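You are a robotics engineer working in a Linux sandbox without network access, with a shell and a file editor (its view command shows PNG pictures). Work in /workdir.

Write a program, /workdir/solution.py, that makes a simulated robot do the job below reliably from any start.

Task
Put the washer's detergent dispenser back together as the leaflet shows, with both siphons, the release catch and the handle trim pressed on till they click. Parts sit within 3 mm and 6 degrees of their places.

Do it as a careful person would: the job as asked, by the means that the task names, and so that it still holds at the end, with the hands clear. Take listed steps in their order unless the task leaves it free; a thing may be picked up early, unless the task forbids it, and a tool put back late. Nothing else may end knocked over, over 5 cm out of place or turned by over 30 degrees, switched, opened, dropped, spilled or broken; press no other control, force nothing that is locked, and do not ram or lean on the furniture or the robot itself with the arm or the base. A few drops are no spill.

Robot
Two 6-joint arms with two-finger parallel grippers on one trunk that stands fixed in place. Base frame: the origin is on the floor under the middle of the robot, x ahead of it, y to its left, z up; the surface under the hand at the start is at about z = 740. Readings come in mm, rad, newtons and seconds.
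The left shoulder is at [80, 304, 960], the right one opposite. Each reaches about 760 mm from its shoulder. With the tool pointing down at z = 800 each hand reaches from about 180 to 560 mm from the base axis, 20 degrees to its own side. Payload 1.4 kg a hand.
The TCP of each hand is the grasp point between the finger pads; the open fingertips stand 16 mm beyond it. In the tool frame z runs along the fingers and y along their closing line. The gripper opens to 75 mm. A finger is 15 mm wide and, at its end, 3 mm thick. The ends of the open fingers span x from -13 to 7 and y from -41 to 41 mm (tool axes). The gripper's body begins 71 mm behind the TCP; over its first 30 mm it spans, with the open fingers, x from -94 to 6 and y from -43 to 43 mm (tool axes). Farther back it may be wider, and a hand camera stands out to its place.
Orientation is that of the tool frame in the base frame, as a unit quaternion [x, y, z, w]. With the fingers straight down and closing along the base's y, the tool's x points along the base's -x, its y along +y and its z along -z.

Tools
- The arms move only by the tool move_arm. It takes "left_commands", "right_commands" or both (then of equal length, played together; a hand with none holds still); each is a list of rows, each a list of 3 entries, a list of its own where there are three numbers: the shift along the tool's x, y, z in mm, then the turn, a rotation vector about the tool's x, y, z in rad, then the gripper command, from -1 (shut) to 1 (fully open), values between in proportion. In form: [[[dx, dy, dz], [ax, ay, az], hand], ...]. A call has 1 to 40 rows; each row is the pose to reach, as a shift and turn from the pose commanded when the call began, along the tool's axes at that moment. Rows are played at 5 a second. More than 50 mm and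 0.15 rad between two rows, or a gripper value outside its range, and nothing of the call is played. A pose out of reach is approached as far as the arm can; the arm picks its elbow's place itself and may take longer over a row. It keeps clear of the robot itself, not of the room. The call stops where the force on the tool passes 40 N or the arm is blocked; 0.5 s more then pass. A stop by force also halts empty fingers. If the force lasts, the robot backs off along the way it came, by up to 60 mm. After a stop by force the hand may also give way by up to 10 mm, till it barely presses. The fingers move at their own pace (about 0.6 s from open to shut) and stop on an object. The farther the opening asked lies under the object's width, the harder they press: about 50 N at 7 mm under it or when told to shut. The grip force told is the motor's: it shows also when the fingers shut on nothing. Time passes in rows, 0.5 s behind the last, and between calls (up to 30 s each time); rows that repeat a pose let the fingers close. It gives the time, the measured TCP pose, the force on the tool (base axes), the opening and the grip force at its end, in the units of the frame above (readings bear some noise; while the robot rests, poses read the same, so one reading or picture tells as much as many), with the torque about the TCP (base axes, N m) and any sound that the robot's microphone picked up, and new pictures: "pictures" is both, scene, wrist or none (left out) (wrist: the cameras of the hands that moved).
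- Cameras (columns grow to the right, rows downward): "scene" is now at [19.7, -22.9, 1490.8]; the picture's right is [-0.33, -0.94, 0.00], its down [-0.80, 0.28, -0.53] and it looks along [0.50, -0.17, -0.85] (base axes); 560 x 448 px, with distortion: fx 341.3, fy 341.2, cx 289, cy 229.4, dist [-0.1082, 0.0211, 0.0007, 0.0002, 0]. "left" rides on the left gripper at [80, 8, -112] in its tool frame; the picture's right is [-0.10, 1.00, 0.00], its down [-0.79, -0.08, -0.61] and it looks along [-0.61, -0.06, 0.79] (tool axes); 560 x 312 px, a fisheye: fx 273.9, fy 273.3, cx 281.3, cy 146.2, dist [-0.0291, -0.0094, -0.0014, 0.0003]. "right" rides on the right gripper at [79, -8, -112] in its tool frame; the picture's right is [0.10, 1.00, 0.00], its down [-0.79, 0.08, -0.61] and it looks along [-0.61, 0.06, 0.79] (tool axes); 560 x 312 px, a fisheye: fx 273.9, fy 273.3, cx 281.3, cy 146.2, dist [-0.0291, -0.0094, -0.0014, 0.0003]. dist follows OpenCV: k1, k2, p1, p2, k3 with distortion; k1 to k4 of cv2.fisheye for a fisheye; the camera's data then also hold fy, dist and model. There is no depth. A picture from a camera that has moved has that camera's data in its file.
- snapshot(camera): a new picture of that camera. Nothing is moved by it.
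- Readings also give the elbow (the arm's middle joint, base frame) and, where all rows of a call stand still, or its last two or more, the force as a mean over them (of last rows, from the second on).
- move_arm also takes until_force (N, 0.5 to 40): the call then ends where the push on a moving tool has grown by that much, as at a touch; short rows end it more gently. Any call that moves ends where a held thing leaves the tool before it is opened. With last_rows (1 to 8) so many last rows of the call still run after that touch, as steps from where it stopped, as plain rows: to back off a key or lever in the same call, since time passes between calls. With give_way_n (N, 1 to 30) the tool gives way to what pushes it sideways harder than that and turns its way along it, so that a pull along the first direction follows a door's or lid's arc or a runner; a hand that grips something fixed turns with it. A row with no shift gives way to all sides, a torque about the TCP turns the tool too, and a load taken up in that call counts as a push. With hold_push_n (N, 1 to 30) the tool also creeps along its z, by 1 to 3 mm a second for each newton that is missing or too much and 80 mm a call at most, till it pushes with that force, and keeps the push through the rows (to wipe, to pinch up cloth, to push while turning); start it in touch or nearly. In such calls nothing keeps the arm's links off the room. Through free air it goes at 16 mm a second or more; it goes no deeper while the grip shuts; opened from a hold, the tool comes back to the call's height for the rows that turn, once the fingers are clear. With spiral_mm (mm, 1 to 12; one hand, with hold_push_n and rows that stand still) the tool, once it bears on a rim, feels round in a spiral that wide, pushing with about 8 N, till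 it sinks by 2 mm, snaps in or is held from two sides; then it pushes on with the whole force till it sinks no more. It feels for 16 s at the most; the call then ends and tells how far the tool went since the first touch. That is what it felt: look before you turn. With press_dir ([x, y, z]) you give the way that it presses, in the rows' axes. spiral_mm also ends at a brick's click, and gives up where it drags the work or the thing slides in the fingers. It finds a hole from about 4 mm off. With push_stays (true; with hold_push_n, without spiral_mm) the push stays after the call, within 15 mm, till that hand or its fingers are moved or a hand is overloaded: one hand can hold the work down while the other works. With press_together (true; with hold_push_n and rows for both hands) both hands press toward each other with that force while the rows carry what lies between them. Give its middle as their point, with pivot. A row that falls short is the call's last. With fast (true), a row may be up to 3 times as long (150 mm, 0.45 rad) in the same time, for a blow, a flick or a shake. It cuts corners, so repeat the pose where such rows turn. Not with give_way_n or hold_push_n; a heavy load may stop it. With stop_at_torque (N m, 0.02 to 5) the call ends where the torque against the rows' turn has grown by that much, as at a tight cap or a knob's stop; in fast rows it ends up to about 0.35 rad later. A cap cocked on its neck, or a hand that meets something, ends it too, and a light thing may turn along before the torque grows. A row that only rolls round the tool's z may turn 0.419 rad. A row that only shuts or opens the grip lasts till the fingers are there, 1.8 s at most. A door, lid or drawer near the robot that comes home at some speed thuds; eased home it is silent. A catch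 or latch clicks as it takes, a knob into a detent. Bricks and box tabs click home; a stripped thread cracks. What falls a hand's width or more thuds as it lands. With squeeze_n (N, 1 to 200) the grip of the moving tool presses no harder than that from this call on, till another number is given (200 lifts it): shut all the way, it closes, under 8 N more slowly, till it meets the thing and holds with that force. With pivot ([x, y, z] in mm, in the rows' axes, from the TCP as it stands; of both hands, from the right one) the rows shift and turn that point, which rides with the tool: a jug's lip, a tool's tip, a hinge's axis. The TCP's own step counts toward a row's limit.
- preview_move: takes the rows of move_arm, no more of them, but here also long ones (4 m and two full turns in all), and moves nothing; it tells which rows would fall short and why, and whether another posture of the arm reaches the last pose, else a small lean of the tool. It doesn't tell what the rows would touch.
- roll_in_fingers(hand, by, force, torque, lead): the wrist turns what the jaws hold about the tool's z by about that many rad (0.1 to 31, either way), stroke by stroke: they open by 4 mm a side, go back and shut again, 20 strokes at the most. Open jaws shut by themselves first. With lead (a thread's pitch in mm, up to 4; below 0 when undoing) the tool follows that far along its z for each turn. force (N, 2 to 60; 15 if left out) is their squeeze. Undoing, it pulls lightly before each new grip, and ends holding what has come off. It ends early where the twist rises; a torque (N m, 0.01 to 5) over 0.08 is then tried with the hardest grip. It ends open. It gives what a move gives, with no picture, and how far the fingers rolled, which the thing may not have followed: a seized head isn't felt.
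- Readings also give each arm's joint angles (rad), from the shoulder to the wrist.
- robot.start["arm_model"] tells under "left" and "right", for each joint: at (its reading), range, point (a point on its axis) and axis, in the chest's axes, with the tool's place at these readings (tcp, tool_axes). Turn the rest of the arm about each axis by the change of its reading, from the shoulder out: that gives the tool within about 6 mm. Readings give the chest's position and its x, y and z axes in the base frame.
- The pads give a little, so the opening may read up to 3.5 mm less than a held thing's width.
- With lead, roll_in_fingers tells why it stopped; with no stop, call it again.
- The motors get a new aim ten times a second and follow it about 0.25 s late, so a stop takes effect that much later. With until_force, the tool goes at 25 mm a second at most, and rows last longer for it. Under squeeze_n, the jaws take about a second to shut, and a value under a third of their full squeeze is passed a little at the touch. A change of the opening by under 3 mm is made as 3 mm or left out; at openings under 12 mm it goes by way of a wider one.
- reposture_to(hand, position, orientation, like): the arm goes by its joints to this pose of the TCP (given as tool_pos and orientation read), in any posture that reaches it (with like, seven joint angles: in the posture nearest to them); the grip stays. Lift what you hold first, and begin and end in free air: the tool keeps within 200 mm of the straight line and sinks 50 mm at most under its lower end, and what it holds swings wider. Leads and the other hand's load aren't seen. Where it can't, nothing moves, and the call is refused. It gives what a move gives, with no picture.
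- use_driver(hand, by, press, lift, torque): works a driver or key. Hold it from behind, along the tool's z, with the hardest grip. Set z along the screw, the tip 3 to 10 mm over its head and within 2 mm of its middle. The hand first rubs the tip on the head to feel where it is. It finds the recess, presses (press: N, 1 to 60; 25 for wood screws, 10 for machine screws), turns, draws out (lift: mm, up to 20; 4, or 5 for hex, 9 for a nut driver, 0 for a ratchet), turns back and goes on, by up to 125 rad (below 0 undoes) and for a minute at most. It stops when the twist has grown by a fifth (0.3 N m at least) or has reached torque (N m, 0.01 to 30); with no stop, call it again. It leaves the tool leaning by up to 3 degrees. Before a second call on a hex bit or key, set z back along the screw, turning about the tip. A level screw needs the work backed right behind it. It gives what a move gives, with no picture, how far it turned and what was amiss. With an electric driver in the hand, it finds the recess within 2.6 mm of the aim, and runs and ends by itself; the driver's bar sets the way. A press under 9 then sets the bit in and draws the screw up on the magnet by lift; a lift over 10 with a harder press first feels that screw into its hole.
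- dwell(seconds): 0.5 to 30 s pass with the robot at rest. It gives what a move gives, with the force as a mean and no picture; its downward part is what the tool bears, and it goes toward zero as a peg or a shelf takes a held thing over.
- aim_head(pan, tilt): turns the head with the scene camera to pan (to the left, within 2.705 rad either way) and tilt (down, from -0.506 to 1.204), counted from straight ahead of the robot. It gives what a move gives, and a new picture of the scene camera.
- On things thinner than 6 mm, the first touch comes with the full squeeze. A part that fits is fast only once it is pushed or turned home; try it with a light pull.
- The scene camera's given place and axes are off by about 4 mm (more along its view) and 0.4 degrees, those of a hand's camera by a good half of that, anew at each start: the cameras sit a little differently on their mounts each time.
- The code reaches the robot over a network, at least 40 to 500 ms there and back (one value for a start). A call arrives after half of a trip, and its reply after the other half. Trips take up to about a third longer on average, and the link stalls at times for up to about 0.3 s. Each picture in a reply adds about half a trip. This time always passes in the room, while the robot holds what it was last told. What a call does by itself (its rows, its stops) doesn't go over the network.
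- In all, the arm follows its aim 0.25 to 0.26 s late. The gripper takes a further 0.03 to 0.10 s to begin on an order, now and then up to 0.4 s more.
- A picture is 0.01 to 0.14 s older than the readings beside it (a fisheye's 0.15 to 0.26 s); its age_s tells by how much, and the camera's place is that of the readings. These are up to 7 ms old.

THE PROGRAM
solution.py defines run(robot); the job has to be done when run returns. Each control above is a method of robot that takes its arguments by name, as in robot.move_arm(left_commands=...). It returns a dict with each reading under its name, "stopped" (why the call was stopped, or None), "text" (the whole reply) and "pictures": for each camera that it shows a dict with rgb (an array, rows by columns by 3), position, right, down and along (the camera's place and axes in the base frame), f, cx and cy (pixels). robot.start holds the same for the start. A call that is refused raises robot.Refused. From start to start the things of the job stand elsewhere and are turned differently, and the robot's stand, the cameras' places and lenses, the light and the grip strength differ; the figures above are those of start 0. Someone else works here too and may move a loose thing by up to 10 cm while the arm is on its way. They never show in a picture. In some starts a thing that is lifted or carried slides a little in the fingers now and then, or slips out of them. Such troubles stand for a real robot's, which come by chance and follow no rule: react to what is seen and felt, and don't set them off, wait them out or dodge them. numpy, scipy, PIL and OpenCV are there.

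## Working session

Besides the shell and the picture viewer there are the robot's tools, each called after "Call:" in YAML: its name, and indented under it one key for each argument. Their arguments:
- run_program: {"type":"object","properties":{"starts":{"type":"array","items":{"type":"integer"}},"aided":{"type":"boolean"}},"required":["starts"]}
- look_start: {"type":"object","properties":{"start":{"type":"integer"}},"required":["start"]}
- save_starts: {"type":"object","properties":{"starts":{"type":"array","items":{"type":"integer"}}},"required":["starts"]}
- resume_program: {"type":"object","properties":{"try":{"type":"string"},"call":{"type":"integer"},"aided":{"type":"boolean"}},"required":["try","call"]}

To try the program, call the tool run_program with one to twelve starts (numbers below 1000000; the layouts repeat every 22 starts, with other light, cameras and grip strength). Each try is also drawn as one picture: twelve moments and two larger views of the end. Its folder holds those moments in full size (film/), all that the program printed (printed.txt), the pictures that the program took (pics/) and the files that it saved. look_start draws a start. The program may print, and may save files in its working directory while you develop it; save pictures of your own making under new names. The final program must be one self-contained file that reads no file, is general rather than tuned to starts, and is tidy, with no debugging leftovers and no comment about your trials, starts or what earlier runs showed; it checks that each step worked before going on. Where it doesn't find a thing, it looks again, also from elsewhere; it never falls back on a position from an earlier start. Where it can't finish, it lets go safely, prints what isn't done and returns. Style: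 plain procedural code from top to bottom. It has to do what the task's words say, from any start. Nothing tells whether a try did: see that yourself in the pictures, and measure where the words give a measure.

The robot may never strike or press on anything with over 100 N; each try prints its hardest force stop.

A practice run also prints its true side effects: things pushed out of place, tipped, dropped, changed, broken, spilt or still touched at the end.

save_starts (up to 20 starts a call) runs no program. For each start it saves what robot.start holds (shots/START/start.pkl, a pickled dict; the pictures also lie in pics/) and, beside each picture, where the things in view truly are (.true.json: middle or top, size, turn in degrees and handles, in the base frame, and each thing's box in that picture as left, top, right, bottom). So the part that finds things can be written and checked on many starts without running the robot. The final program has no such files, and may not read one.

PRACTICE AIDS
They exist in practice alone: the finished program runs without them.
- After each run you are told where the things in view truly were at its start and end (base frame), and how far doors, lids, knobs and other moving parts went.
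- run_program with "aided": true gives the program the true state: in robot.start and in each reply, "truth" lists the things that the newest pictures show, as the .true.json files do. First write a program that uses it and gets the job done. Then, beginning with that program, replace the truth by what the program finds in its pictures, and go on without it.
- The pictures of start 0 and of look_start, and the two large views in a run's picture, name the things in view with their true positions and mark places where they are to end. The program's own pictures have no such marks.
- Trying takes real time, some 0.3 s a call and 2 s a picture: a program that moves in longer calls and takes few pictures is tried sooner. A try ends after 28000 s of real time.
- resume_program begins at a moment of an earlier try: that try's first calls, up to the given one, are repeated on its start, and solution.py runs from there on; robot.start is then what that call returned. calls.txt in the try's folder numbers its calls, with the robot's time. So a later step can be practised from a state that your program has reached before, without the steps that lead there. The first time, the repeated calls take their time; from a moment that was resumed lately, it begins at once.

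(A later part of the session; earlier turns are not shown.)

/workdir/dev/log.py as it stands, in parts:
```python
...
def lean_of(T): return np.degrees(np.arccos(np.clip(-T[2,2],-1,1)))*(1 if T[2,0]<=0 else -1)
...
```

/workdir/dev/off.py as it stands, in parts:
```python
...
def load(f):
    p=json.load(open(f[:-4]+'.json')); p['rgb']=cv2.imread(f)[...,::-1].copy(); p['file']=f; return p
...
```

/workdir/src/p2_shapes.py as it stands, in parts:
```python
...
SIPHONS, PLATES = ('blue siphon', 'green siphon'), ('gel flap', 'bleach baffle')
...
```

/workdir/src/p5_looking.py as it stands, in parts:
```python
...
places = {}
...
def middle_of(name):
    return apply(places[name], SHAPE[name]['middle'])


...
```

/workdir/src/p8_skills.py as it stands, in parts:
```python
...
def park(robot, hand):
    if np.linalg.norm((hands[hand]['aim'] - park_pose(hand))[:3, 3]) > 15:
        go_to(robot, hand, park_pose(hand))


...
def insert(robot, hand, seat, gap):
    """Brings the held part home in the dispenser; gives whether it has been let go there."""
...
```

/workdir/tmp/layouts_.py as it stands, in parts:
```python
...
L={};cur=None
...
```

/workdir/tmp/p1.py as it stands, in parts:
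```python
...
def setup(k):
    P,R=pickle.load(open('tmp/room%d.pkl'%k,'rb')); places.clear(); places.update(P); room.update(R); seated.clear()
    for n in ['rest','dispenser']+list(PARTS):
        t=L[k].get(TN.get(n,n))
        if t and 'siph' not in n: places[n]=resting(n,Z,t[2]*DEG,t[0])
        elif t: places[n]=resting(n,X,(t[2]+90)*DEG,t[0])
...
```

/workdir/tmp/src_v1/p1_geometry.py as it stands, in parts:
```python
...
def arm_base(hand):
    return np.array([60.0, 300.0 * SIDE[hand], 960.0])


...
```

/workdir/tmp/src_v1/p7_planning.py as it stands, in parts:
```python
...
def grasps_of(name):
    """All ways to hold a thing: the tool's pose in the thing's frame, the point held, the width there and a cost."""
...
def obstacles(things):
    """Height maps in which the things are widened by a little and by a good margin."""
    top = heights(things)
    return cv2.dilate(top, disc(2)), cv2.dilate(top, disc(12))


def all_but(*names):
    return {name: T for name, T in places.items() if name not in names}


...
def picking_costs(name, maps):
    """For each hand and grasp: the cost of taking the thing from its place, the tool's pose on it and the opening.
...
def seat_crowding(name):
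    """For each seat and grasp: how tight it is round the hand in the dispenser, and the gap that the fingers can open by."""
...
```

```bash
cd /workdir && cat dev/log.py dev/build.sh dev/view.py dev/resume.py dev/off.py tmp/s2.py tmp/p1.py tmp/t2.py tmp/t3.py tmp/t6.py
```

```text
import pickle,time
np.set_printoptions(precision=1,suppress=True,linewidth=170)
def LOG(*a): print(*a,flush=True)
def fmt(T): e=to_step(T); return '%s%s'%(e[:3].round(1),(e[3:]/DEG).round(1))
def lean_of(T): return np.degrees(np.arccos(np.clip(-T[2,2],-1,1)))*(1 if T[2,0]<=0 else -1)
def describe(m):
    if m is None: return 'NO MOVE'
    n=m['name']; a=places[n]@m['pick']; g=(places['dispenser']@m['goal'] if m['home'] else m['goal']); b=g@m['held']
    return '%s w%d+%d lean %d->%d skew %d roll %d->%d m %.2f %.2f to %s up %s yaw %d gap %d'%(m['hand'],m['width'],m['opening']-m['width'],lean_of(a),lean_of(b),np.degrees(np.linalg.norm(to_step(inv(m['pick'])@m['held'])[3:])),
        joints_for(m['hand'],a)[0][5]/DEG,joints_for(m['hand'],b)[0][5]/DEG,joints_for(m['hand'],a)[1],joints_for(m['hand'],b)[1],'SEAT' if m['home'] else g[:2,3].round(),g[2,:3].round(),np.degrees(np.arctan2(g[1,1],g[0,1])),m['gap'])
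SHOTS=[]; TRUTH=[]; NOW=[0]
def SAID(hand,r):
    keep=[l for l in r['text'].split('\n') if l and not l.startswith(('left_','right_','chest','head pan','time:','left joints','right joints','Picture','picture'))]
    t=' | '.join(keep).replace('the force on the tool changed by as much as was asked; the commanded pose now lies on the row\'s line, as far along as the tool got','touch')
    if r['stopped'] or 'click' in t or 'heard' in t or 'reach' in t: print('   >>',t[:260],np.array(r[hand+'_force']),'t=%.0f'%r['time'],flush=True)
    NOW[0]=r['time']
    if r.get('truth'): TRUTH[:]=r['truth']
def SHOW(view,tag):
    import zlib,copy
    d={k:v for k,v in view.items() if k not in('maps','log','colour','screens','gripper')}
    d.update(tag=tag,places=places,truth=TRUTH,hands=hands,seated=seated,landmarks=landmarks,doubt=doubt,time=NOW[0],room=zlib.compress(pickle.dumps(room),1),move=globals().get('MOVE'))
    with open('views.pkl','ab') as f: pickle.dump(d,f)
    print('#%d'%len(SHOTS),end=' '); SHOTS.append(tag)
def restore(robot):
    import zlib,base64
    d=pickle.loads(zlib.decompress(base64.b64decode(STATE)))
    places.update(d['places']); seated.update(d['seated'])
    for h in hands: hands[h].update(d['hands'][h])
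    landmarks.update(d['landmarks']); doubt[:]=d['doubt']; room.update(pickle.loads(zlib.decompress(d['room'])))
    note(robot.start); return d.get('move')
#!/bin/bash
# dev build (with logging); "final" strips the DEV lines
cd /workdir
if [ "$1" = final ]; then cat src/p*.py | grep -v '# DEV$' > solution.py; else cat src/p*.py dev/log.py "$@" > solution.py; fi
python -c "import ast;ast.parse(open('solution.py').read())"; python -m pyflakes solution.py 2>/dev/null | head; wc -l solution.py
"""view.py RUN size cols idx[:name[+name]][r]...   r = raw (no overlay); name 'full' = whole picture"""
exec(open('/workdir/dev/off.py').read())
def views(run):
    out=[]; f=open(glob.glob('/workdir/runs/%s*/views.pkl'%run)[0],'rb')
    while True:
        try: out.append(pickle.load(f))
        except EOFError: return out
def revive(d):
    v=make_view(d); v['pose']=d['pose']; places.clear(); places.update(d['places']); seated.clear(); seated.update(d['seated'])
    for h in hands: hands[h].update(d['hands'][h])
    if 'hand' in d: v['gripper']=gripper_screens(hands[d['hand']]['camera'],hands[d['hand']]['width'])
    return v
def named(k): return [n for n in SHAPE if k in n][0]
def show(v,names,size,label,raw=False,full=False,pad=14):
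    px=[]
    for n in names:
        set_screens(v,n); px.append(outline(v,n,inv(v['pose'])@places[n])[1:4:2])
    c=project(v,apply(inv(v['pose'])@places[names[0]],SHAPE[names[0]]['corners'])); W=np.array(v['rgb'].shape[1::-1])
    lo=np.clip(c.min(0)-pad,0,W-20).astype(int); hi=np.clip(c.max(0)+pad,lo+20,W).astype(int)
    if full: lo,hi=np.array([0,0]),W
    sc=min(size/(hi-lo).max(),7)
    im=(255*(v['rgb'][lo[1]:hi[1],lo[0]:hi[0],::-1]/255.)**.65).astype(np.uint8); im=cv2.resize(im,None,fx=sc,fy=sc,interpolation=cv2.INTER_CUBIC)
    for p,b in px*(not raw):
        for u,k in zip(((p-lo+.5)*sc-.5).round().astype(int),b):
            if 0<=u[0]<im.shape[1] and 0<=u[1]<im.shape[0]: im[u[1],u[0]]=(0,255,255) if k else (255,255,0)
    if v['model']=='fisheye': im=im[::-1,::-1].copy()
    cv2.putText(im,label,(2,12),0,.45,(0,255,255),1); return im
if __name__=='__main__':
    V=views(sys.argv[1]); ims=[]
    for a in sys.argv[4:]:
        idx,spec=a.split(':'); raw=spec.endswith('!'); spec=spec.rstrip('!'); full=spec.endswith('*'); pad=45 if spec.endswith('%') else 14; spec=spec.rstrip('*%')
        for i in idx.split(','):
            v=revive(V[int(i)]); ims.append(show(v,[named(k) for k in spec.split('+')],int(sys.argv[2]),'%s %s'%(i,v['tag']),raw,full,pad))
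    cv2.imwrite('/workdir/tmp/v.png',tile(ims,int(sys.argv[3])))
"""resume.py RUN VIEW script.py : builds solution.py with the state of that view; prints the call to resume from"""
import os,zlib,base64,sys
A=sys.argv; __name__='x'; exec(open('/workdir/dev/view.py').read())
d=views(A[1])[int(A[2])]; st={k:d[k] for k in('places','seated','hands','landmarks','doubt','room','move') if k in d}
open('/workdir/tmp/state.py','w').write('STATE=%r\n'%base64.b64encode(zlib.compress(pickle.dumps(st))))
os.system('/workdir/dev/build.sh tmp/state.py '+A[3])
run=glob.glob('/workdir/runs/%s*'%A[1])[0]
if 'time' in d: print(run,min(((abs(float(l.split()[1])-d['time']),l.strip()) for l in open(run+'/calls.txt') if l[0].isdigit())))
import glob,json,pickle,time,sys
for _f in sorted(glob.glob('/workdir/src/p*.py')): exec(compile(open(_f).read(),_f,'exec'))
exec(open('/workdir/dev/log.py').read())
np.set_printoptions(precision=2,suppress=True,linewidth=170)
def load(f):
    p=json.load(open(f[:-4]+'.json')); p['rgb']=cv2.imread(f)[...,::-1].copy(); p['file']=f; return p
def tile(ims,cols):
    H=max(i.shape[0] for i in ims); W=max(i.shape[1] for i in ims)
    ims=[np.pad(i,((0,H-i.shape[0]),(0,W-i.shape[1]),(0,0))) for i in ims]
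    while len(ims)%cols: ims.append(np.zeros_like(ims[0]))
    return np.vstack([np.hstack(ims[i:i+cols]) for i in range(0,len(ims),cols)])
def overlay(view,items,size=330,label='',full=False):
    px=[outline(view,n,T)[1:4:2] for n,T in items]; allp=np.vstack([p[0] for p in px]+[np.zeros((0,2))])
    if len(allp)==0 or full: allp=np.array([[0,0],view['rgb'].shape[1::-1]])
    lo=np.maximum(allp.min(0)-12,0).astype(int); hi=np.minimum(allp.max(0)+12,view['rgb'].shape[1::-1]).astype(int)
    sc=min(size/(hi-lo).max(),6)
    im=(255*(view['rgb'][lo[1]:hi[1],lo[0]:hi[0],::-1]/255.)**.7).astype(np.uint8)
    im=cv2.resize(im,None,fx=sc,fy=sc,interpolation=cv2.INTER_CUBIC)
    for p,b in px:
        for u,k in zip(((p-lo+.5)*sc-.5).round().astype(int),b):
            if 0<=u[0]<im.shape[1] and 0<=u[1]<im.shape[0]: im[u[1],u[0]]=(0,255,255) if k else (255,255,0)
    if view['model']=='fisheye': im=im[::-1,::-1].copy()
    cv2.putText(im,label,(2,11),0,.38,(0,255,255),1); return im
def ortho(p,Tc,o,a,b,ra,rb,sc=5,grid=10,gamma=.7):
    A=np.arange(ra[0],ra[1],1/sc); B=np.arange(rb[1],rb[0],-1/sc)
    P=np.array(o,float)+A[None,:,None]*np.array(a,float)+B[:,None,None]*np.array(b,float)
    uv=project(p,apply(Tc,P)).astype(np.float32)
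    im=cv2.remap(p['rgb'][...,::-1].copy(),uv,None,cv2.INTER_CUBIC); im=(255*(im/255.)**gamma).astype(np.uint8)
    for x in np.arange(np.ceil(ra[0]/grid)*grid,ra[1],grid):
        U=int(round((x-ra[0])*sc)); cv2.putText(im,'%d'%x,(U-8,10),0,.35,(0,255,255),1)
        for y in np.arange(np.ceil(rb[0]/grid)*grid,rb[1],grid):
            V=int(round((rb[1]-y)*sc)); cv2.circle(im,(U,V),1,(0,255,255),-1); cv2.putText(im,'%d'%y,(0,V+4),0,.35,(0,255,255),1)
    return im
def true_pose(t):
    n=t['name'].replace('detergent ',''); R=turn(Z*t['yaw']*DEG)
    return pose(np.array(t['centre'])-R@SHAPE[n]['middle'],R)
exec(open('/workdir/dev/off.py').read())
ORDER=['leaflet','dispenser','front panel','rest','gel flap','bleach baffle','softener cover','release catch','blue siphon','green siphon','handle trim']
from layouts_ import L
TN={'dispenser':'detergent dispenser','rest':'slotted rest'}
def LOG(*a): pass
for s in map(int,sys.argv[1:]):
    f=glob.glob('runs/0*_start%d/park.pkl'%s)
    r=pickle.load(open(f[0],'rb')) if f else pickle.load(open('shots/%d/start.pkl'%(s%22),'rb'))
    v=make_view(r['pictures']['scene']); places.clear(); room['bare'][:]=0; see_table(v); see_room(v,ORDER); out=[]
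    for n in ORDER[1:]:
        t=L[s%22].get(TN.get(n,n))
        if n not in places: out.append(n+' NONE'); continue
        T=places[n]
        if not t: continue
        e=np.linalg.norm(middle_of(n)[:2]-t[0][:2]); yaw=np.degrees(np.arctan2(T[1,0],T[0,0])); m=360 if n in('dispenser','front panel','rest') else 180
        dy=((yaw-t[2]+m/2)%m-m/2) if 'siph' not in n else 0
        if e>14 or abs(dy)>8 or T[2,:3]@RESTS[n][0]<.9: out.append('%s %d/%d %s'%(n,e,dy,T[2,:3]))
    print(s,bool(f),out,flush=True)
    pickle.dump((dict(places),dict(room)),open('tmp/room%d.pkl'%(s%22),'wb'))
exec(open('/workdir/dev/off.py').read())
from layouts_ import L
TN={'dispenser':'detergent dispenser','rest':'slotted rest'}
for h in hands: hands[h]['drift']=np.zeros(9)
def setup(k):
    P,R=pickle.load(open('tmp/room%d.pkl'%k,'rb')); places.clear(); places.update(P); room.update(R); seated.clear()
    for n in ['rest','dispenser']+list(PARTS):
        t=L[k].get(TN.get(n,n))
        if t and 'siph' not in n: places[n]=resting(n,Z,t[2]*DEG,t[0])
        elif t: places[n]=resting(n,X,(t[2]+90)*DEG,t[0])
def simulate():
    n=0
    for _ in range(8):
        move,blk=plan_dispenser()
        if move is None: break
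        if blk: move=plan_part(blk[0],move['goal'],{'dispenser2':move['goal']}) if False else plan_part(blk[0],move['goal'],{'site':move['goal']})
        if move is None: return 'STUCK'
        places[move['name']]=move['goal']; n+=1
    for name in PARTS:
        for _ in range(5):
            m=plan_part(name,places['dispenser'])
            if m is None: break
            n+=1; places[name]=places['dispenser']@m['goal'] if m['home'] else m['goal']
            if m['home']: break
        if m is None or not m['home']: n+=100
        seated[name]=seats_of(name)[0]
    return n
if __name__=='__main__':
  for k in map(int,sys.argv[1:]):
    setup(k); t=time.time(); print('== layout',k); print('moves',simulate(),'%.0fs'%(time.time()-t))
import sys; A=sys.argv; __name__='x'; exec(open('/workdir/dev/view.py').read())
V=views(A[1]); TN={'dispenser':'detergent dispenser','rest':'slotted rest'}
for i,d in enumerate(V):
    if 'hand' not in d: continue
    v=revive(d); h=v['hand']; out=[]
    if v['tag'] in('ins',) and i%3: continue
    for n in ('dispenser','rest','softener cover','release catch','front panel'):
        tr=[t for t in d['truth'] if t['name']==TN.get(n,n)]
        if n not in places or not tr or np.linalg.norm(middle_of(n)-v['pose'][:3,3])>300 or n in seated or (hands[h]['load'] and hands[h]['load'][0]==n): continue
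        set_screens(v,n); Tc=inv(v['pose'])@places[n]; P=spread((10,10,10),(0.7,0.7,5))
        T2,fit,told=refine(v,n,Tc,Tc,P,(7,5,3,2,2,1.5,1.5))
        sd=np.sqrt(np.diag(inv(told+P)))[2]
        if fit>.75 and sd<1.2: out.append('%s %s(%.1f)'%(n[:7],(apply(v['pose']@T2,SHAPE[n]['middle'])-tr[0]['centre']).round(1),sd))
    T=tool(h)
    if out: print(i,v['tag'],h[0],'r%d lean %d'%(np.linalg.norm((T[:3,3]-arm_base(h))[:2]),lean_of(T)),'a-r %.0f'%(hands[h]['aim']-hands[h]['read'])[2,3],*out)
import sys; A=sys.argv; __name__='x'; exec(open('/workdir/dev/view.py').read())
V=views(A[1]); TN={'dispenser':'detergent dispenser','rest':'slotted rest'}
last=None
for i,d in enumerate(V):
    if 'hand' not in d: continue
    v=revive(d); h=v['hand']; L=[V[j]['hands'][h]['load'] for j in (i,min(i+1,len(V)-1)) if V[j]['hands'][h]['load']]
    if not L: continue
    n=L[0][0]
    if v['tag'] not in('pick','lifted','ins') or (v['tag']=='pick' and V[i+1]['tag']=='pick'): continue
    if v['tag']=='ins' and V[i-2]['tag']=='ins' and V[i-3]['tag']=='ins' and V[i-1]['tag']=='ins': continue
    tr={t['name']:t for t in d['truth']}
    e=lambda n:(middle_of(n)-tr[TN.get(n,n)]['centre']).round(1) if TN.get(n,n) in tr else None
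    print(i,v['tag'],n,'tool',tool(h)[:3,3],'err',e(n),'disp',e('dispenser') if v['tag']=='ins' else '', tr[TN.get(n,n)].get('foot_top_z') if TN.get(n,n) in tr else '')
import sys; A=sys.argv; __name__='x'; exec(open('/workdir/dev/view.py').read())
V=views(A[1]); n=named(A[2]); ims=[]
def matched(v,n,size=560,pad=14):
    set_screens(v,n); T=inv(v['pose'])@places[n]
    point,px,nr,b,_=outline(v,n,T); off,w=edge_offsets(v,n,px,nr,b,1.5)
    lo=np.clip(px.min(0)-pad,0,None).astype(int); hi=(px.max(0)+pad).astype(int); sc=min(size/(hi-lo).max(),8)
    im=(255*(v['rgb'][lo[1]:hi[1],lo[0]:hi[0],::-1]/255.)**.65).astype(np.uint8); im=cv2.resize(im,None,fx=sc,fy=sc,interpolation=cv2.INTER_CUBIC)
    for p,k,o,ww in zip(((px-lo+.5)*sc-.5).round().astype(int),b,off,w):
        cv2.circle(im,tuple(map(int,p)),1,((0,255,0) if abs(o)<.8 and ww>.25 else (0,0,255)) if k else (255,255,0),-1)
    return im[::-1,::-1].copy()
if A[3]!='-':
  anchor=revive(V[int(A[3])]) and None; settle(n); anchor=places[n]
  for i in map(int,A[4].split(',')):
    v=revive(V[i]); places[n]=anchor
    fit=see(v,n,12,(-3,0,3),1,0.0); tr=[t for t in V[i]['truth'] if t['name']==n][0]
    print(i,'%.2f'%fit,middle_of(n)-tr['centre'],fmt(inv(anchor)@places[n])); ims.append(matched(v,n))
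  cv2.imwrite('tmp/v.png',tile(ims,4))
```

```bash
cd /workdir && dev/build.sh && export OMP_NUM_THREADS=1 OPENBLAS_NUM_THREADS=1 && (time python tmp/s2.py 100 101 102 103 104 105 106 107 108 109 110 > tmp/o1.txt 2>&1 & python tmp/s2.py 111 112 113 114 115 116 117 118 119 120 121 > tmp/o2.txt 2>&1; wait); cat tmp/o1.txt tmp/o2.txt
```

```text
1596 solution.py
Traceback (most recent call last):
  File "/workdir/tmp/s2.py", line 9, in <module>
    v=make_view(r['pictures']['scene']); places.clear(); room['bare'][:]=0; see_table(v); see_room(v,ORDER); out=[]
                                                                                          ~~~~~~~~^^^^^^^^^
  File "/workdir/src/p6_room.py", line 107, in see_room
    spots, reach = likely_spots(view, name), np.clip(np.sort(SHAPE[name]['size'])[1] / 2, 14, 70)
                   ~~~~~~~~~~~~^^^^^^^^^^^^
  File "/workdir/src/p6_room.py", line 83, in likely_spots
    spots += [eye + ray * (level - eye[2]) / ray[2]] * (ray[2] < -0.3)
             ~~~~~~~~~~~~~~~~~~~~~~~~~~~~~~~~~~~~~~~~^~~~~~~~~~~~~~~~~
TypeError: can't multiply sequence by non-int of type 'numpy.bool'
Traceback (most recent call last):
  File "/workdir/tmp/s2.py", line 9, in <module>
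    v=make_view(r['pictures']['scene']); places.clear(); room['bare'][:]=0; see_table(v); see_room(v,ORDER); out=[]
                                                                                          ~~~~~~~~^^^^^^^^^
  File "/workdir/src/p6_room.py", line 107, in see_room
    spots, reach = likely_spots(view, name), np.clip(np.sort(SHAPE[name]['size'])[1] / 2, 14, 70)
                   ~~~~~~~~~~~~^^^^^^^^^^^^
  File "/workdir/src/p6_room.py", line 83, in likely_spots
    spots += [eye + ray * (level - eye[2]) / ray[2]] * (ray[2] < -0.3)
             ~~~~~~~~~~~~~~~~~~~~~~~~~~~~~~~~~~~~~~~~^~~~~~~~~~~~~~~~~
TypeError: can't multiply sequence by non-int of type 'numpy.bool'
real	0m1.098s
user	0m0.958s
sys	0m0.083s
```

```bash
cd /workdir && python - <<'E'
import re
p='src/p6_room.py'; s=open(p).read()
s=s.replace("""        spots += [eye + ray * (level - eye[2]) / ray[2]] * (ray[2] < -0.3)
""","""        if ray[2] < -0.3:
            spots.append(eye + ray * (level - eye[2]) / ray[2])
""")
open(p,'w').write(s)
E
grep -n '\] \* (\|) \* (.*in names\|\* (.dispenser' src/*.py
dev/build.sh && export OMP_NUM_THREADS=1 OPENBLAS_NUM_THREADS=1 && (time python tmp/s2.py 100 101 102 103 104 105 106 107 108 109 110 > tmp/o1.txt 2>&1 & python tmp/s2.py 111 112 113 114 115 116 117 118 119 120 121 > tmp/o2.txt 2>&1; wait); cat tmp/o1.txt tmp/o2.txt
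```

```text
src/p2_shapes.py:28:                    edges.append([point, axes[k], axes[u] * (2 * i - 1), axes[v] * (2 * j - 1)])
src/p3_vision.py:19:        a = x * scale + 2 * k[2] * x * y + k[3] * (r + 2 * x * x)
src/p3_vision.py:20:        b = y * scale + 2 * k[3] * x * y + k[2] * (r + 2 * y * y)
src/p3_vision.py:143:    normal = unit(tangent[:, ::-1] * (-1, 1))
src/p3_vision.py:191:    aside = (normal[:, ::-1] * (-0.8, 0.8))[:, None]
src/p3_vision.py:206:    return offset, np.clip((top - 2.5) / 12, 0, 1) * trust[rows, best] * (merit.max(1) > 0)
src/p6_room.py:60:        R = np.array([Z, unit(np.cross(R[:, 2], Z)), unit(R[:, 2] * (1, 1, 0))]).T
src/p7_planning.py:33:                        T = pose(point + R[:, 2] * (depth - 16), R)
src/p7_planning.py:151:        costs.append(np.where(blocked, np.inf, cost + PARTS[name][2] * (out / 480) ** 2))
src/p8_skills.py:173:    for name in names + list(seated) * ('dispenser' in names):
1597 solution.py
100 True ['release catch 2/-9 [0. 0. 1.]']
101 True ['gel flap 56/-40 [0. 0. 1.]']
102 True []
103 True ['bleach baffle 6/8 [0. 0. 1.]', 'release catch 6/10 [0. 0. 1.]']
104 True []
105 True []
106 True ['front panel 12/-179 [0. 0. 1.]', 'softener cover 3/0 [ 0.62  0.   -0.78]']
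107 True []
108 True []
109 True ['front panel 6/178 [0. 0. 1.]']
110 True []
111 False ['front panel NONE', 'gel flap 3/18 [0. 0. 1.]', 'bleach baffle NONE', 'softener cover NONE', 'green siphon NONE']
112 True ['bleach baffle 2/-10 [0. 0. 1.]']
113 True []
114 False []
115 False ['front panel 91/-103 [0. 1. 0.]', 'gel flap 4/-22 [0. 0. 1.]']
116 True []
117 True ['release catch 5/-8 [0. 0. 1.]']
118 True []
119 True []
120 False []
121 False ['rest 129/88 [0. 0. 1.]', 'gel flap NONE', 'bleach baffle NONE']
real	2m47.396s
user	2m45.678s
sys	0m0.213s
```

```bash
cd /workdir && export OMP_NUM_THREADS=1 OPENBLAS_NUM_THREADS=1 && (time python tmp/p1.py 0 1 2 3 4 5 6 7 8 9 10 > tmp/o1.txt 2>&1 & python tmp/p1.py 11 12 13 14 15 16 17 18 19 20 21 > tmp/o2.txt 2>&1; wait); cat tmp/o1.txt tmp/o2.txt > tmp/all.txt; grep -v '^plan' tmp/all.txt | cut -c1-170
```

```text
Still running in the background as job /tmp/bash_jobs.1000/dc47e8a416c2 (pid 4332).
```

```bash
cd /workdir; cat /tmp/bash_jobs.1000/dc47e8a416c2/rc 2>/dev/null; cat tmp/o1.txt tmp/o2.txt > tmp/all.txt; grep -v '^plan' tmp/all.txt | cut -c1-170
```

```text
0
== layout 0
work pose: stay 68.6 move 28.7 there 25.6 ['handle trim']
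right w4+24 lean 10->10 skew 0 roll 58->-104 m 0.41 0.24 to [ 490. -240.] up [0. 0. 1.] yaw 110 gap 24
work pose: stay 68.6 move 26.8 there 25.2 []
right w4+24 lean 10->10 skew 0 roll 58->-104 m 0.41 0.24 to [ 490. -240.] up [0. 0. 1.] yaw 110 gap 24
work pose: stay 25.2 move 26.7 there 25.2 []
moves 113 64s
== layout 1
work pose: stay 215.5 move 18.7 there 14.6 ['blue siphon']
left w4+24 lean 40->40 skew 0 roll 25->-99 m 0.26 0.32 to [370. 240.] up [0. 0. 1.] yaw -90 gap 24
work pose: stay 215.5 move 16.7 there 14.1 []
left w4+24 lean 40->40 skew 0 roll 25->-99 m 0.26 0.32 to [370. 240.] up [0. 0. 1.] yaw -90 gap 24
work pose: stay 14.1 move 15.5 there 14.1 []
moves 12 59s
== layout 2
work pose: stay 17.2 move 17.4 there 14.4 ['blue siphon']
moves 12 33s
== layout 3
work pose: stay 184.1 move 20.7 there 17.0 ['blue siphon']
right w4+24 lean 30->30 skew 0 roll 22->-42 m 0.25 0.85 to [310.   0.] up [0. 0. 1.] yaw 90 gap 24
work pose: stay 184.1 move 16.5 there 14.3 []
right w4+24 lean 30->30 skew 0 roll 22->-42 m 0.25 0.85 to [310.   0.] up [0. 0. 1.] yaw 90 gap 24
work pose: stay 13.5 move 14.9 there 13.5 []
moves 13 57s
== layout 4
work pose: stay 137.8 move 16.6 there 13.0 ['release catch']
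right w4+24 lean 30->30 skew 0 roll 24->-37 m 0.28 0.98 to [310.  40.] up [0. 0. 1.] yaw 90 gap 24
work pose: stay 137.7 move 14.6 there 12.4 []
right w4+24 lean 30->30 skew 0 roll 24->-37 m 0.28 0.98 to [310.  40.] up [0. 0. 1.] yaw 90 gap 24
work pose: stay 12.4 move 13.8 there 12.4 []
moves 13 61s
== layout 5
work pose: stay 138.6 move 16.0 there 14.2 []
left w4+24 lean 20->20 skew 0 roll 20->-33 m 0.61 0.93 to [ 310. -120.] up [0. 0. 1.] yaw -90 gap 24
work pose: stay 14.2 move 14.7 there 13.3 []
moves 14 67s
== layout 6
work pose: stay 20.7 move 18.5 there 17.0 []
right w4+24 lean 0->0 skew 0 roll -80->27 m 0.66 0.91 to [310. -80.] up [0. 0. 1.] yaw -170 gap 24
work pose: stay 17.0 move 18.5 there 17.0 []
moves 13 37s
== layout 7
work pose: stay 140.4 move 19.5 there 16.3 ['blue siphon']
left w4+24 lean 20->20 skew 0 roll 20->66 m 0.42 0.81 to [340. -80.] up [0. 0. 1.] yaw 9 gap 24
work pose: stay 140.4 move 15.3 there 13.6 []
left w4+24 lean 20->20 skew 0 roll 20->66 m 0.42 0.81 to [340. -80.] up [0. 0. 1.] yaw 9 gap 24
work pose: stay 13.6 move 14.7 there 13.2 []
moves 12 81s
== layout 8
work pose: stay 136.0 move 13.5 there 10.1 ['release catch']
left w4+24 lean 20->20 skew 0 roll 20->-43 m 0.27 1.09 to [310.   0.] up [0. 0. 1.] yaw -90 gap 24
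work pose: stay 135.9 move 11.3 there 9.5 []
left w4+24 lean 20->20 skew 0 roll 20->-43 m 0.27 1.09 to [310.   0.] up [0. 0. 1.] yaw -90 gap 24
work pose: stay 9.5 move 10.9 there 9.5 []
moves 13 69s
== layout 9
work pose: stay 174.9 move 19.6 there 15.9 ['handle trim']
right w4+24 lean 30->30 skew 0 roll 17->4 m 0.24 0.82 to [400. -80.] up [0. 0. 1.] yaw 29 gap 24
work pose: stay 174.7 move 17.6 there 16.9 []
right w4+24 lean 30->30 skew 0 roll 17->93 m 0.24 0.42 to [400. -80.] up [0. 0. 1.] yaw -50 gap 24
work pose: stay 17.2 move 14.4 there 12.9 []
right w4+24 lean 0->0 skew 0 roll -94->22 m 0.42 0.80 to [370. -80.] up [0. 0. 1.] yaw -170 gap 24
work pose: stay 12.5 move 13.9 there 12.5 []
moves 14 48s
== layout 10
work pose: stay 138.8 move 16.1 there 12.6 ['blue siphon']
left w4+24 lean 30->30 skew 0 roll 28->-44 m 0.56 0.94 to [310.   0.] up [0. 0. 1.] yaw -90 gap 24
work pose: stay 138.8 move 14.1 there 12.1 []
left w4+24 lean 30->30 skew 0 roll 28->-44 m 0.56 0.94 to [310.   0.] up [0. 0. 1.] yaw -90 gap 24
work pose: stay 12.1 move 13.5 there 12.1 []
moves 13 76s
== layout 11
work pose: stay 179.4 move 18.4 there 14.8 ['release catch']
left w4+24 lean 30->30 skew 0 roll 10->-36 m 0.37 1.21 to [310. -80.] up [0. 0. 1.] yaw -90 gap 24
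work pose: stay 179.4 move 16.4 there 14.3 []
left w4+24 lean 30->30 skew 0 roll 10->-36 m 0.37 1.21 to [310. -80.] up [0. 0. 1.] yaw -90 gap 24
work pose: stay 14.3 move 15.8 there 14.3 []
moves 14 87s
== layout 12
work pose: stay 88.1 move 18.4 there 17.0 []
left w4+24 lean 0->0 skew 0 roll 0->-53 m 0.91 0.72 to [430. 240.] up [0. 0. 1.] yaw -70 gap 24
work pose: stay 17.0 move 18.1 there 14.9 ['softener cover']
moves 13 80s
== layout 13
work pose: stay 177.9 move 20.4 there 17.4 []
left w4+24 lean 40->40 skew 0 roll 21->46 m 0.15 0.75 to [340.  80.] up [0. 0. 1.] yaw 9 gap 24
work pose: stay 17.4 move 18.8 there 17.4 []
moves 14 58s
== layout 14
work pose: stay 130.0 move 21.2 there 19.7 []
left w4+24 lean 10->10 skew 0 roll 7->-46 m 0.71 1.00 to [310.  40.] up [0. 0. 1.] yaw -90 gap 24
work pose: stay 19.8 move 21.1 there 19.7 []
moves 13 74s
== layout 15
work pose: stay 137.8 move 15.9 there 13.9 []
left w4+24 lean 30->30 skew 0 roll 26->-44 m 0.51 0.94 to [310.   0.] up [0. 0. 1.] yaw -90 gap 24
work pose: stay 13.9 move 15.3 there 13.9 []
moves 13 52s
== layout 16
work pose: stay 176.9 move 13.5 there 9.5 ['handle trim']
left w4+24 lean 40->40 skew 0 roll 29->-34 m 0.36 0.47 to [310.  80.] up [0. 0. 1.] yaw -70 gap 24
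work pose: stay 180.0 move 11.5 there 9.0 []
left w4+24 lean 40->40 skew 0 roll 29->-27 m 0.36 0.55 to [310.  40.] up [0. 0. 1.] yaw -70 gap 24
work pose: stay 9.5 move 10.8 there 9.4 []
moves 14 88s
== layout 17
work pose: stay 163.8 move 39.7 there 36.0 []
left w4+24 lean 50->50 skew 0 roll -6->22 m 0.16 1.11 to [ 370. -160.] up [0. 0. 1.] yaw -30 gap 24
work pose: stay 36.0 move 37.1 there 35.7 []
moves 211 46s
== layout 18
work pose: stay 72.8 move 35.0 there 33.5 []
right w4+24 lean 0->0 skew 0 roll -92->-73 m 0.31 0.48 to [460. -80.] up [0. 0. 1.] yaw -70 gap 24
work pose: stay 33.9 move 35.3 there 33.9 []
moves 111 45s
== layout 19
work pose: stay 137.4 move 14.8 there 13.1 []
left w4+24 lean 20->20 skew 0 roll 20->55 m 0.48 1.01 to [340.  40.] up [0. 0. 1.] yaw 9 gap 24
work pose: stay 13.1 move 14.3 there 12.8 []
moves 11 53s
== layout 20
work pose: stay 176.5 move 14.1 there 10.6 ['handle trim']
right w4+24 lean 20->20 skew 0 roll 26->-41 m 0.21 0.78 to [280. -40.] up [0. 0. 1.] yaw 90 gap 24
work pose: stay 176.5 move 12.1 there 10.1 []
right w4+24 lean 20->20 skew 0 roll 26->-41 m 0.21 0.78 to [280. -40.] up [0. 0. 1.] yaw 90 gap 24
work pose: stay 10.1 move 10.9 there 9.5 []
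moves 13 68s
== layout 21
work pose: stay 18.1 move 18.8 there 17.4 []
moves 12 45s
```

```bash
cd /workdir && for k in 0 17 18; do awk "/== layout $k\$/{f=1} f{print} /^moves/{if(f)exit}" tmp/all.txt | cut -c1-175; done; python - <<'E'
import sys; sys.path.insert(0,'tmp')
from layouts_ import L
for k in (0,17,18):
    print(k,{n:(t[0],t[2]) for n,t in L[k].items() if n in('slotted rest','gel flap','bleach baffle')})
E
```

```text
== layout 0
work pose: stay 68.6 move 28.7 there 25.6 ['handle trim']
right w4+24 lean 10->10 skew 0 roll 58->-104 m 0.41 0.24 to [ 490. -240.] up [0. 0. 1.] yaw 110 gap 24
plan handle trim 2.8 right w16+24 lean 0->0 skew 0 roll -57->17 m 1.01 0.99 to [ 295. -495.] up [0. 0. 1.] yaw 30 gap 24
work pose: stay 68.6 move 26.8 there 25.2 []
right w4+24 lean 10->10 skew 0 roll 58->-104 m 0.41 0.24 to [ 490. -240.] up [0. 0. 1.] yaw 110 gap 24
work pose: stay 25.2 move 26.7 there 25.2 []
plan blue siphon 5.9 right w18+24 lean 0->0 skew 0 roll -18->26 m 0.91 0.82 to [ 394. -510.] up [1. 0. 0.] yaw 30 gap 24
plan blue siphon 4.6 right w18+24 lean 49->-39 skew 0 roll 29->97 m 0.50 0.35 to [ 385. -495.] up [0. 0. 1.] yaw -60 gap 24
plan blue siphon 1.4 right w18+24 lean 0->0 skew 0 roll -55->-4 m 0.79 0.50 to SEAT up [-0. -0.  1.] yaw -70 gap 9
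plan green siphon 7.1 right w18+24 lean 20->20 skew 0 roll 8->107 m 1.04 0.18 to [ 484. -390.] up [1. 0. 0.] yaw 149 gap 24
plan green siphon 4.9 right w18+24 lean 49->-39 skew 0 roll -91->97 m 0.46 0.35 to [ 385. -495.] up [0. 0. 1.] yaw -60 gap 24
plan green siphon 1.7 right w18+24 lean 9->10 skew 0 roll -58->-3 m 0.92 0.50 to SEAT up [-0. -0.  1.] yaw -70 gap 9
plan softener cover 0.1 right w6+24 lean 0->0 skew 0 roll -22->-89 m 0.63 0.49 to SEAT up [0. 0. 1.] yaw 110 gap 9
plan release catch 1.0 right w19+24 lean 0->0 skew 0 roll -4->-1 m 0.97 0.64 to SEAT up [-0. -0.  1.] yaw -70 gap 9
plan gel flap inf NO MOVE
plan bleach baffle 9.0 right w22+24 lean 60->60 skew 0 roll 19->102 m 0.32 0.27 to SEAT up [-0. -0.  1.] yaw -70 gap 5
plan front panel 1.5 right w16+21 lean 0->0 skew 9 roll 107->-23 m 0.18 0.39 to SEAT up [0. 0. 1.] yaw 110 gap 9
plan handle trim 1.5 right w16+24 lean 10->10 skew 0 roll 19->-23 m 0.86 0.56 to SEAT up [0. 0. 1.] yaw 110 gap 9
moves 113 64s
== layout 17
work pose: stay 163.8 move 39.7 there 36.0 []
left w4+24 lean 50->50 skew 0 roll -6->22 m 0.16 1.11 to [ 370. -160.] up [0. 0. 1.] yaw -30 gap 24
work pose: stay 36.0 move 37.1 there 35.7 []
plan blue siphon 5.6 right w18+24 lean 0->0 skew 0 roll -50->101 m 0.39 0.29 to [ 310. -486.] up [1. 0. 0.] yaw 119 gap 24
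plan blue siphon 4.3 right w18+24 lean 49->-39 skew 0 roll -95->-90 m 0.39 0.49 to [ 430. -450.] up [0. 0. 1.] yaw 180 gap 24
plan blue siphon 1.1 right w18+24 lean 0->0 skew 0 roll 62->-39 m 0.75 0.78 to SEAT up [0. 0. 1.] yaw -30 gap 9
plan green siphon 5.6 right w18+24 lean 0->0 skew 0 roll 5->99 m 0.43 0.32 to [ 310. -486.] up [1. 0. 0.] yaw 119 gap 24
plan green siphon 4.3 right w18+24 lean 49->-39 skew 0 roll -95->61 m 0.39 0.58 to [ 385. -495.] up [0. 0. 1.] yaw -30 gap 24
plan green siphon 1.1 right w18+24 lean 9->9 skew 0 roll -88->-46 m 0.51 1.03 to SEAT up [0. 0. 1.] yaw -30 gap 9
plan softener cover 0.1 right w6+24 lean 0->0 skew 0 roll -54->42 m 0.63 0.71 to SEAT up [0. 0. 1.] yaw -30 gap 9
plan release catch 1.1 right w19+24 lean 0->0 skew 0 roll 28->-37 m 0.67 0.53 to SEAT up [-0. -0.  1.] yaw 149 gap 9
plan gel flap inf NO MOVE
plan bleach baffle inf NO MOVE
plan front panel 0.7 left w16+24 lean 10->10 skew 0 roll 23->-58 m 0.33 0.62 to SEAT up [0. 0. 1.] yaw -30 gap 9
plan handle trim 0.9 right w16+24 lean 10->9 skew 0 roll 26->-17 m 0.59 0.89 to SEAT up [-0. -0.  1.] yaw 149 gap 9
moves 211 46s
== layout 18
work pose: stay 72.8 move 35.0 there 33.5 []
right w4+24 lean 0->0 skew 0 roll -92->-73 m 0.31 0.48 to [460. -80.] up [0. 0. 1.] yaw -70 gap 24
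work pose: stay 33.9 move 35.3 there 33.9 []
plan blue siphon 6.0 left w18+23 lean 49->-39 skew 14 roll -8->102 m 0.82 0.27 to [250. -45.] up [0. 0. 1.] yaw 149 gap 24
plan blue siphon 1.4 right w18+24 lean 0->0 skew 0 roll -5->2 m 0.89 0.47 to SEAT up [-0. -0.  1.] yaw 109 gap 9
plan green siphon 6.1 right w18+24 lean 0->0 skew 0 roll -12->98 m 0.90 0.35 to [ 265. -441.] up [1. 0. 0.] yaw 119 gap 24
plan green siphon 4.6 right w18+24 lean 49->-39 skew 0 roll -103->-21 m 0.26 0.35 to [ 295. -360.] up [0. 0. 1.] yaw 120 gap 24
plan green siphon 1.3 right w18+24 lean 10->9 skew 0 roll 43->1 m 0.60 0.95 to SEAT up [-0.  0.  1.] yaw -160 gap 9
plan softener cover 2.2 right w6+24 lean -30->-30 skew 0 roll -3->72 m 0.62 0.48 to SEAT up [0. 0. 1.] yaw -70 gap 9
plan release catch 1.5 right w30+24 lean 0->0 skew 0 roll 23->-86 m 0.96 0.33 to SEAT up [0. 0. 1.] yaw -70 gap 9
plan gel flap inf NO MOVE
plan bleach baffle 5.1 right w4+24 lean 49->49 skew 0 roll -21->7 m 0.31 0.55 to SEAT up [0. 0. 1.] yaw -70 gap 9
plan front panel 2.6 left w16+31 lean -20->0 skew 22 roll 105->53 m 0.21 0.41 to SEAT up [0. 0. 1.] yaw -70 gap 9
plan handle trim 1.5 right w16+24 lean 9->9 skew 0 roll -35->20 m 0.64 0.40 to SEAT up [0. 0. 1.] yaw -70 gap 9
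moves 111 45sTraceback (most recent call last):
  File "<stdin>", line 4, in <module>
KeyError: 0
```

```bash
cd /workdir && cat tmp/layouts_.py | head -c 600; echo; cat tmp/g3.py; cat > tmp/g9.py <<'E'
__name__='x'; exec(open('/workdir/tmp/p1.py').read())
for k in range(22):
    setup(k); row=[]
    for n in PLATES:
        p=picking_costs(n,obstacles(all_but(n)))[0]; g=grasps_of(n)
        tight,_=seat_crowding(n); ok=np.isfinite(tight).any(0)
        h,b=np.unravel_index(p.argmin(),p.shape); T=places[n]@g['tool'][b]
        row.append('%s %s r%d yaw%d pick %.1f w%d lean %d | seatable %.1f'%(n[:4],middle_of(n)[:2].round(),min(np.linalg.norm((middle_of(n)-arm_base(h))[:2]) for h in hands),np.degrees(np.arctan2(places[n][1,0],places[n][0,0])),p.min(),g['width'][b],lean_of(T),p[:,ok].min()))
    print(k,*row,sep='  ')
E
python tmp/g9.py
```

```text
import re,numpy as np,cv2,ast
L={};cur=None
for line in open('/workdir/tmp/all.txt'):
    if line.startswith('---'): cur=int(line.split()[1]); L[cur]={}; continue
    m=re.match(r'\s*(.*?) (\[.*?\]) (\[.*?\]) (\S+) (\S+)',line)
    if m: L[cur][m[1]]=(ast.literal_eval(m[2]),ast.literal_eval(m[3]),float(m[4]),float(m[5]))
if __name__=='__main__':
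    col={'detergent dispenser':(255,255,255),'gel flap':(200,200,0),'bleach baffle':(0,140,255),'softener cover':(200,0,160),'front panel':(190,190,190),'blue siphon':(255,80,0),'green siphon':(0,220,0),'release catch':(0,0,255),'handle trim':(140,255,
exec(open('/workdir/dev/off.py').read())
room['floor'][:]=TABLE_Z
for n in PARTS:
    g=grasps_of(n); c,gap=seat_crowding(n); s,b=np.nonzero(np.isfinite(c))
    T=seats_of(n)[s]@g['tool'][b]; tip=T[:,:3,3]+16*T[:,:3,2]
    lean=np.degrees(np.arccos(-T[:,2,2])); tot=c[s,b]+g['cost'][b]+(lean/30)**2
    print(n,len(s),'of',c.size)
    seen=set()
    for k in np.argsort(tot):
        key=(round(lean[k]),round(tip[k,2]),round(np.degrees(np.arctan2(T[k,1,1],T[k,0,1])))%180,gap[s[k],b[k]])
        if key in seen: continue
        seen.add(key); print('   lean %d tipz %d closing %d gap %d'%key,'%.2f'%tot[k])
        if len(seen)>7: breakTraceback (most recent call last):
  File "/workdir/tmp/g9.py", line 3, in <module>
    setup(k); row=[]
    ~~~~~^^^
  File "<string>", line 8, in setup
KeyError: 0
```

```bash
cd /workdir && mv tmp/all.txt tmp/plans.txt; cat dev/layouts.py | head -30; ls shots | head -30; ls shots/0 shots/0/pics; python -c "
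import json;d=json.load(open('shots/0/pics/000_scene.true.json'));print(type(d));print(d[:2] if isinstance(d,list) else d)" | cut -c1-900
```

```text
import re,numpy as np,cv2,ast
L={};cur=None
for line in open('/workdir/tmp/all.txt'):
    if line.startswith('---'): cur=int(line.split()[1]); L[cur]={}; continue
    m=re.match(r'\s*(.*?) (\[.*?\]) (\[.*?\]) (\S+) (\S+)',line)
    if m: L[cur][m[1]]=(ast.literal_eval(m[2]),ast.literal_eval(m[3]),float(m[4]),float(m[5]))
if __name__=='__main__':
    col={'detergent dispenser':(255,255,255),'gel flap':(200,200,0),'bleach baffle':(0,140,255),'softener cover':(200,0,160),'front panel':(190,190,190),'blue siphon':(255,80,0),'green siphon':(0,220,0),'release catch':(0,0,255),'handle trim':(140,255,255),'drying mat':(90,90,90),'leaflet':(60,120,120),'slotted rest':(120,90,90)}
    ims=[]
    s=.3
    for k in range(22):
        im=np.zeros((250,450,3),np.uint8)+25
        P=lambda x,y:(int(225-y*s),int(270-x*s))
        for sy in(1,-1):
            cv2.circle(im,P(60,300*sy),int(485*s),(0,90,0),1); cv2.circle(im,P(60,300*sy),int(570*s),(0,50,90),1)
        for n,(c,sz,yaw,t) in L[k].items():
            a,b=sz[0]/2,sz[1]/2
            if 'siphon' in n: a,b=17,9
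            R=np.array([[np.cos(np.radians(yaw)),-np.sin(np.radians(yaw))],[np.sin(np.radians(yaw)),np.cos(np.radians(yaw))]])
            pts=np.array([P(*(R@p+c[:2])) for p in np.array([[a,b],[-a,b],[-a,-b],[a,-b]])])
            cv2.polylines(im,[pts],True,col[n],1 if n in('drying mat','leaflet','slotted rest','detergent dispenser') else 2)
            if n=='front panel': cv2.circle(im,P(*(R@[0,25]+c[:2])),2,(0,0,255),-1)
        cv2.putText(im,str(k),(3,14),0,.5,(0,255,255),1); im[-1]=120; im[:,-1]=120
        ims.append(im)
    while len(ims)%4: ims.append(np.zeros_like(ims[0]))
    cv2.imwrite('/workdir/tmp/layouts.png',np.vstack([np.hstack(ims[i:i+4]) for i in range(0,len(ims),4)]))
0
1
10
11
12
13
14
15
16
17
18
19
2
20
21
22
23
3
4
5
6
7
8
9
shots/0:
pics
start.pkl

shots/0/pics:
000_left.json
000_left.png
000_left.true.json
000_right.json
000_right.png
000_right.true.json
000_scene.json
000_scene.png
000_scene.true.json
<class 'dict'>
{'time_s': 0.0, 'things': [{'name': 'detergent dispenser', 'centre': [550.0, -244.0, 768.0], 'size': [156.0, 190.0, 50.0], 'yaw': -140.0, 'tilt': 0, 'foot_top_z': [743.0, 793.0], 'box': [257, 151, 344, 232]}, {'name': 'gel flap', 'centre': [689.0, 73.0, 779.0], 'size': [60.0, 4.0, 65.0], 'yaw': -95.0, 'tilt': 0, 'foot_top_z': [746.0, 811.0], 'box': [163, 170, 189, 190]}, {'name': 'bleach baffle', 'centre': [679.0, -26.0, 779.0], 'size': [38.0, 4.0, 65.0], 'yaw': -95.0, 'tilt': 0, 'foot_top_z': [746.0, 811.0], 'box': [204, 164, 220, 179]}, {'name': 'softener cover', 'centre': [267.0, -254.0, 753.0], 'size': [49.0, 90.0, 26.0], 'yaw': -50.0, 'tilt': 0, 'foot_top_z': [740.0, 766.0], 'box': [326, 267, 369, 301]}, {'name': 'front panel', 'centre': [414.0, -39.0, 776.0], 'size': [190.0, 29.0, 73.0], 'yaw': -84.0, 'tilt': 0, 'foot_top_z':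 [740.0, 813.0], 'box': [200, 230, 280, 279]}, {'name': '
```

```bash
cd /workdir && cat > tmp/mk_layouts.py <<'E'
import glob,json,pickle
L={}
for k in range(22):
    L[k]={}
    for f in sorted(glob.glob('shots/%d/pics/*.true.json'%k)):
        for t in json.load(open(f))['things']: L[k].setdefault(t['name'],(t['centre'],t['size'],t['yaw'],t['tilt']))
    for f in glob.glob('runs/0*_start%d/park.pkl'%(110+k if k<12 else 88+k)):
        for t in pickle.load(open(f,'rb')).get('truth',[]):
            if 'centre' in t and 'yaw' in t: L[k].setdefault(t['name'],(t['centre'],t['size'],t['yaw'],t.get('tilt',0)))
    print(k,len(L[k]),end='; ')
open('tmp/layouts_.py','w').write('L=%r\n'%L)
E
python tmp/mk_layouts.py; echo; python tmp/g9.py
```

```text
0 11; 1 11; 2 10; 3 11; 4 10; 5 11; 6 9; 7 11; 8 11; 9 11; 10 11; 11 11; 12 11; 13 11; 14 11; 15 11; 16 10; 17 10; 18 11; 19 11; 20 11; 21 11; 
0  gel  [689.  73.] r668 yaw-95 pick 1.4 w22 lean 50 | seatable 1.4  blea [679. -26.] r676 yaw-95 pick 1.5 w22 lean 60 | seatable 1.6
1  gel  [526. 383.] r473 yaw-81 pick 0.0 w4 lean 0 | seatable 0.0  blea [541. 284.] r481 yaw-81 pick 0.0 w4 lean 0 | seatable 0.0
2  gel  [455.  29.] r479 yaw-84 pick 0.0 w4 lean 10 | seatable 0.0  blea [466. -71.] r466 yaw-84 pick 0.0 w4 lean 9 | seatable 0.0
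3  gel  [485. 254.] r427 yaw-103 pick 0.0 w4 lean 0 | seatable 0.0  blea [462. 156.] r427 yaw-103 pick 0.0 w4 lean 0 | seatable 0.0
4  gel  [433. 278.] r373 yaw-82 pick 0.0 w4 lean 0 | seatable 0.0  blea [447. 178.] r405 yaw-82 pick 0.0 w4 lean 0 | seatable 0.0
5  gel  [420. 458.] r393 yaw-101 pick 0.0 w4 lean 0 | seatable 0.0  blea [401. 360.] r346 yaw-101 pick 0.0 w4 lean 0 | seatable 0.0
6  gel  [483. 100.] r467 yaw-95 pick 0.0 w4 lean 0 | seatable 0.0  blea [475.   0.] r512 yaw-95 pick 0.1 w4 lean 19 | seatable 0.1
7  gel  [535. 426.] r491 yaw-104 pick 0.1 w4 lean 9 | seatable 0.1  blea [512. 329.] r452 yaw-104 pick 0.0 w4 lean 0 | seatable 0.0
8  gel  [427. 368.] r373 yaw-119 pick 0.0 w4 lean 0 | seatable 0.0  blea [378. 281.] r318 yaw-119 pick 0.0 w4 lean 0 | seatable 0.0
9  gel  [474. 176.] r432 yaw-79 pick 0.0 w4 lean 0 | seatable 0.0  blea [494.  78.] r487 yaw-79 pick 0.1 w4 lean 10 | seatable 0.1
10  gel  [366. 364.] r312 yaw-85 pick 0.0 w4 lean 0 | seatable 0.0  blea [375. 264.] r317 yaw-85 pick 0.0 w4 lean 0 | seatable 0.0
11  gel  [501. 400.] r452 yaw-81 pick 0.0 w4 lean 0 | seatable 0.0  blea [516. 302.] r456 yaw-81 pick 0.0 w4 lean 0 | seatable 0.0
12  gel  [389. 535.] r404 yaw-85 pick 0.0 w4 lean 0 | seatable 0.0  blea [398. 435.] r363 yaw-85 pick 0.0 w4 lean 0 | seatable 0.0
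13  gel  [527. 332.] r468 yaw-106 pick 0.0 w4 lean 0 | seatable 0.0  blea [499. 236.] r443 yaw-106 pick 0.4 w4 lean 0 | seatable 0.4
14  gel  [528. 570.] r540 yaw-124 pick 0.3 w4 lean 29 | seatable 0.3  blea [472. 487.] r452 yaw-124 pick 0.0 w4 lean 9 | seatable 0.0
15  gel  [480. 361.] r424 yaw-112 pick 0.0 w4 lean 0 | seatable 0.0  blea [442. 268.] r383 yaw-112 pick 0.0 w4 lean 0 | seatable 0.0
16  gel  [511. 278.] r451 yaw-85 pick 0.0 w4 lean 0 | seatable 0.0  blea [519. 178.] r474 yaw-85 pick 0.0 w4 lean 10 | seatable 0.0
17  gel  [763. 135.] r722 yaw-133 pick inf w4 lean 130 | seatable inf  blea [695.  62.] r678 yaw-133 pick inf w4 lean 130 | seatable inf
18  gel  [732.  12.] r731 yaw-132 pick inf w4 lean 130 | seatable inf  blea [666. -63.] r650 yaw-132 pick 1.0 w4 lean 49 | seatable 1.0
19  gel  [441. 411.] r396 yaw-105 pick 0.3 w22 lean 10 | seatable 0.3  blea [415. 314.] r355 yaw-105 pick 0.0 w4 lean 0 | seatable 0.0
20  gel  [349. 283.] r289 yaw-124 pick 0.0 w4 lean 0 | seatable 0.0  blea [293. 200.] r253 yaw-124 pick 0.0 w4 lean 0 | seatable 0.0
21  gel  [437. 598.] r480 yaw-91 pick 0.0 w4 lean 9 | seatable 0.0  blea [435. 499.] r424 yaw-91 pick 0.0 w4 lean 0 | seatable 0.0
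```

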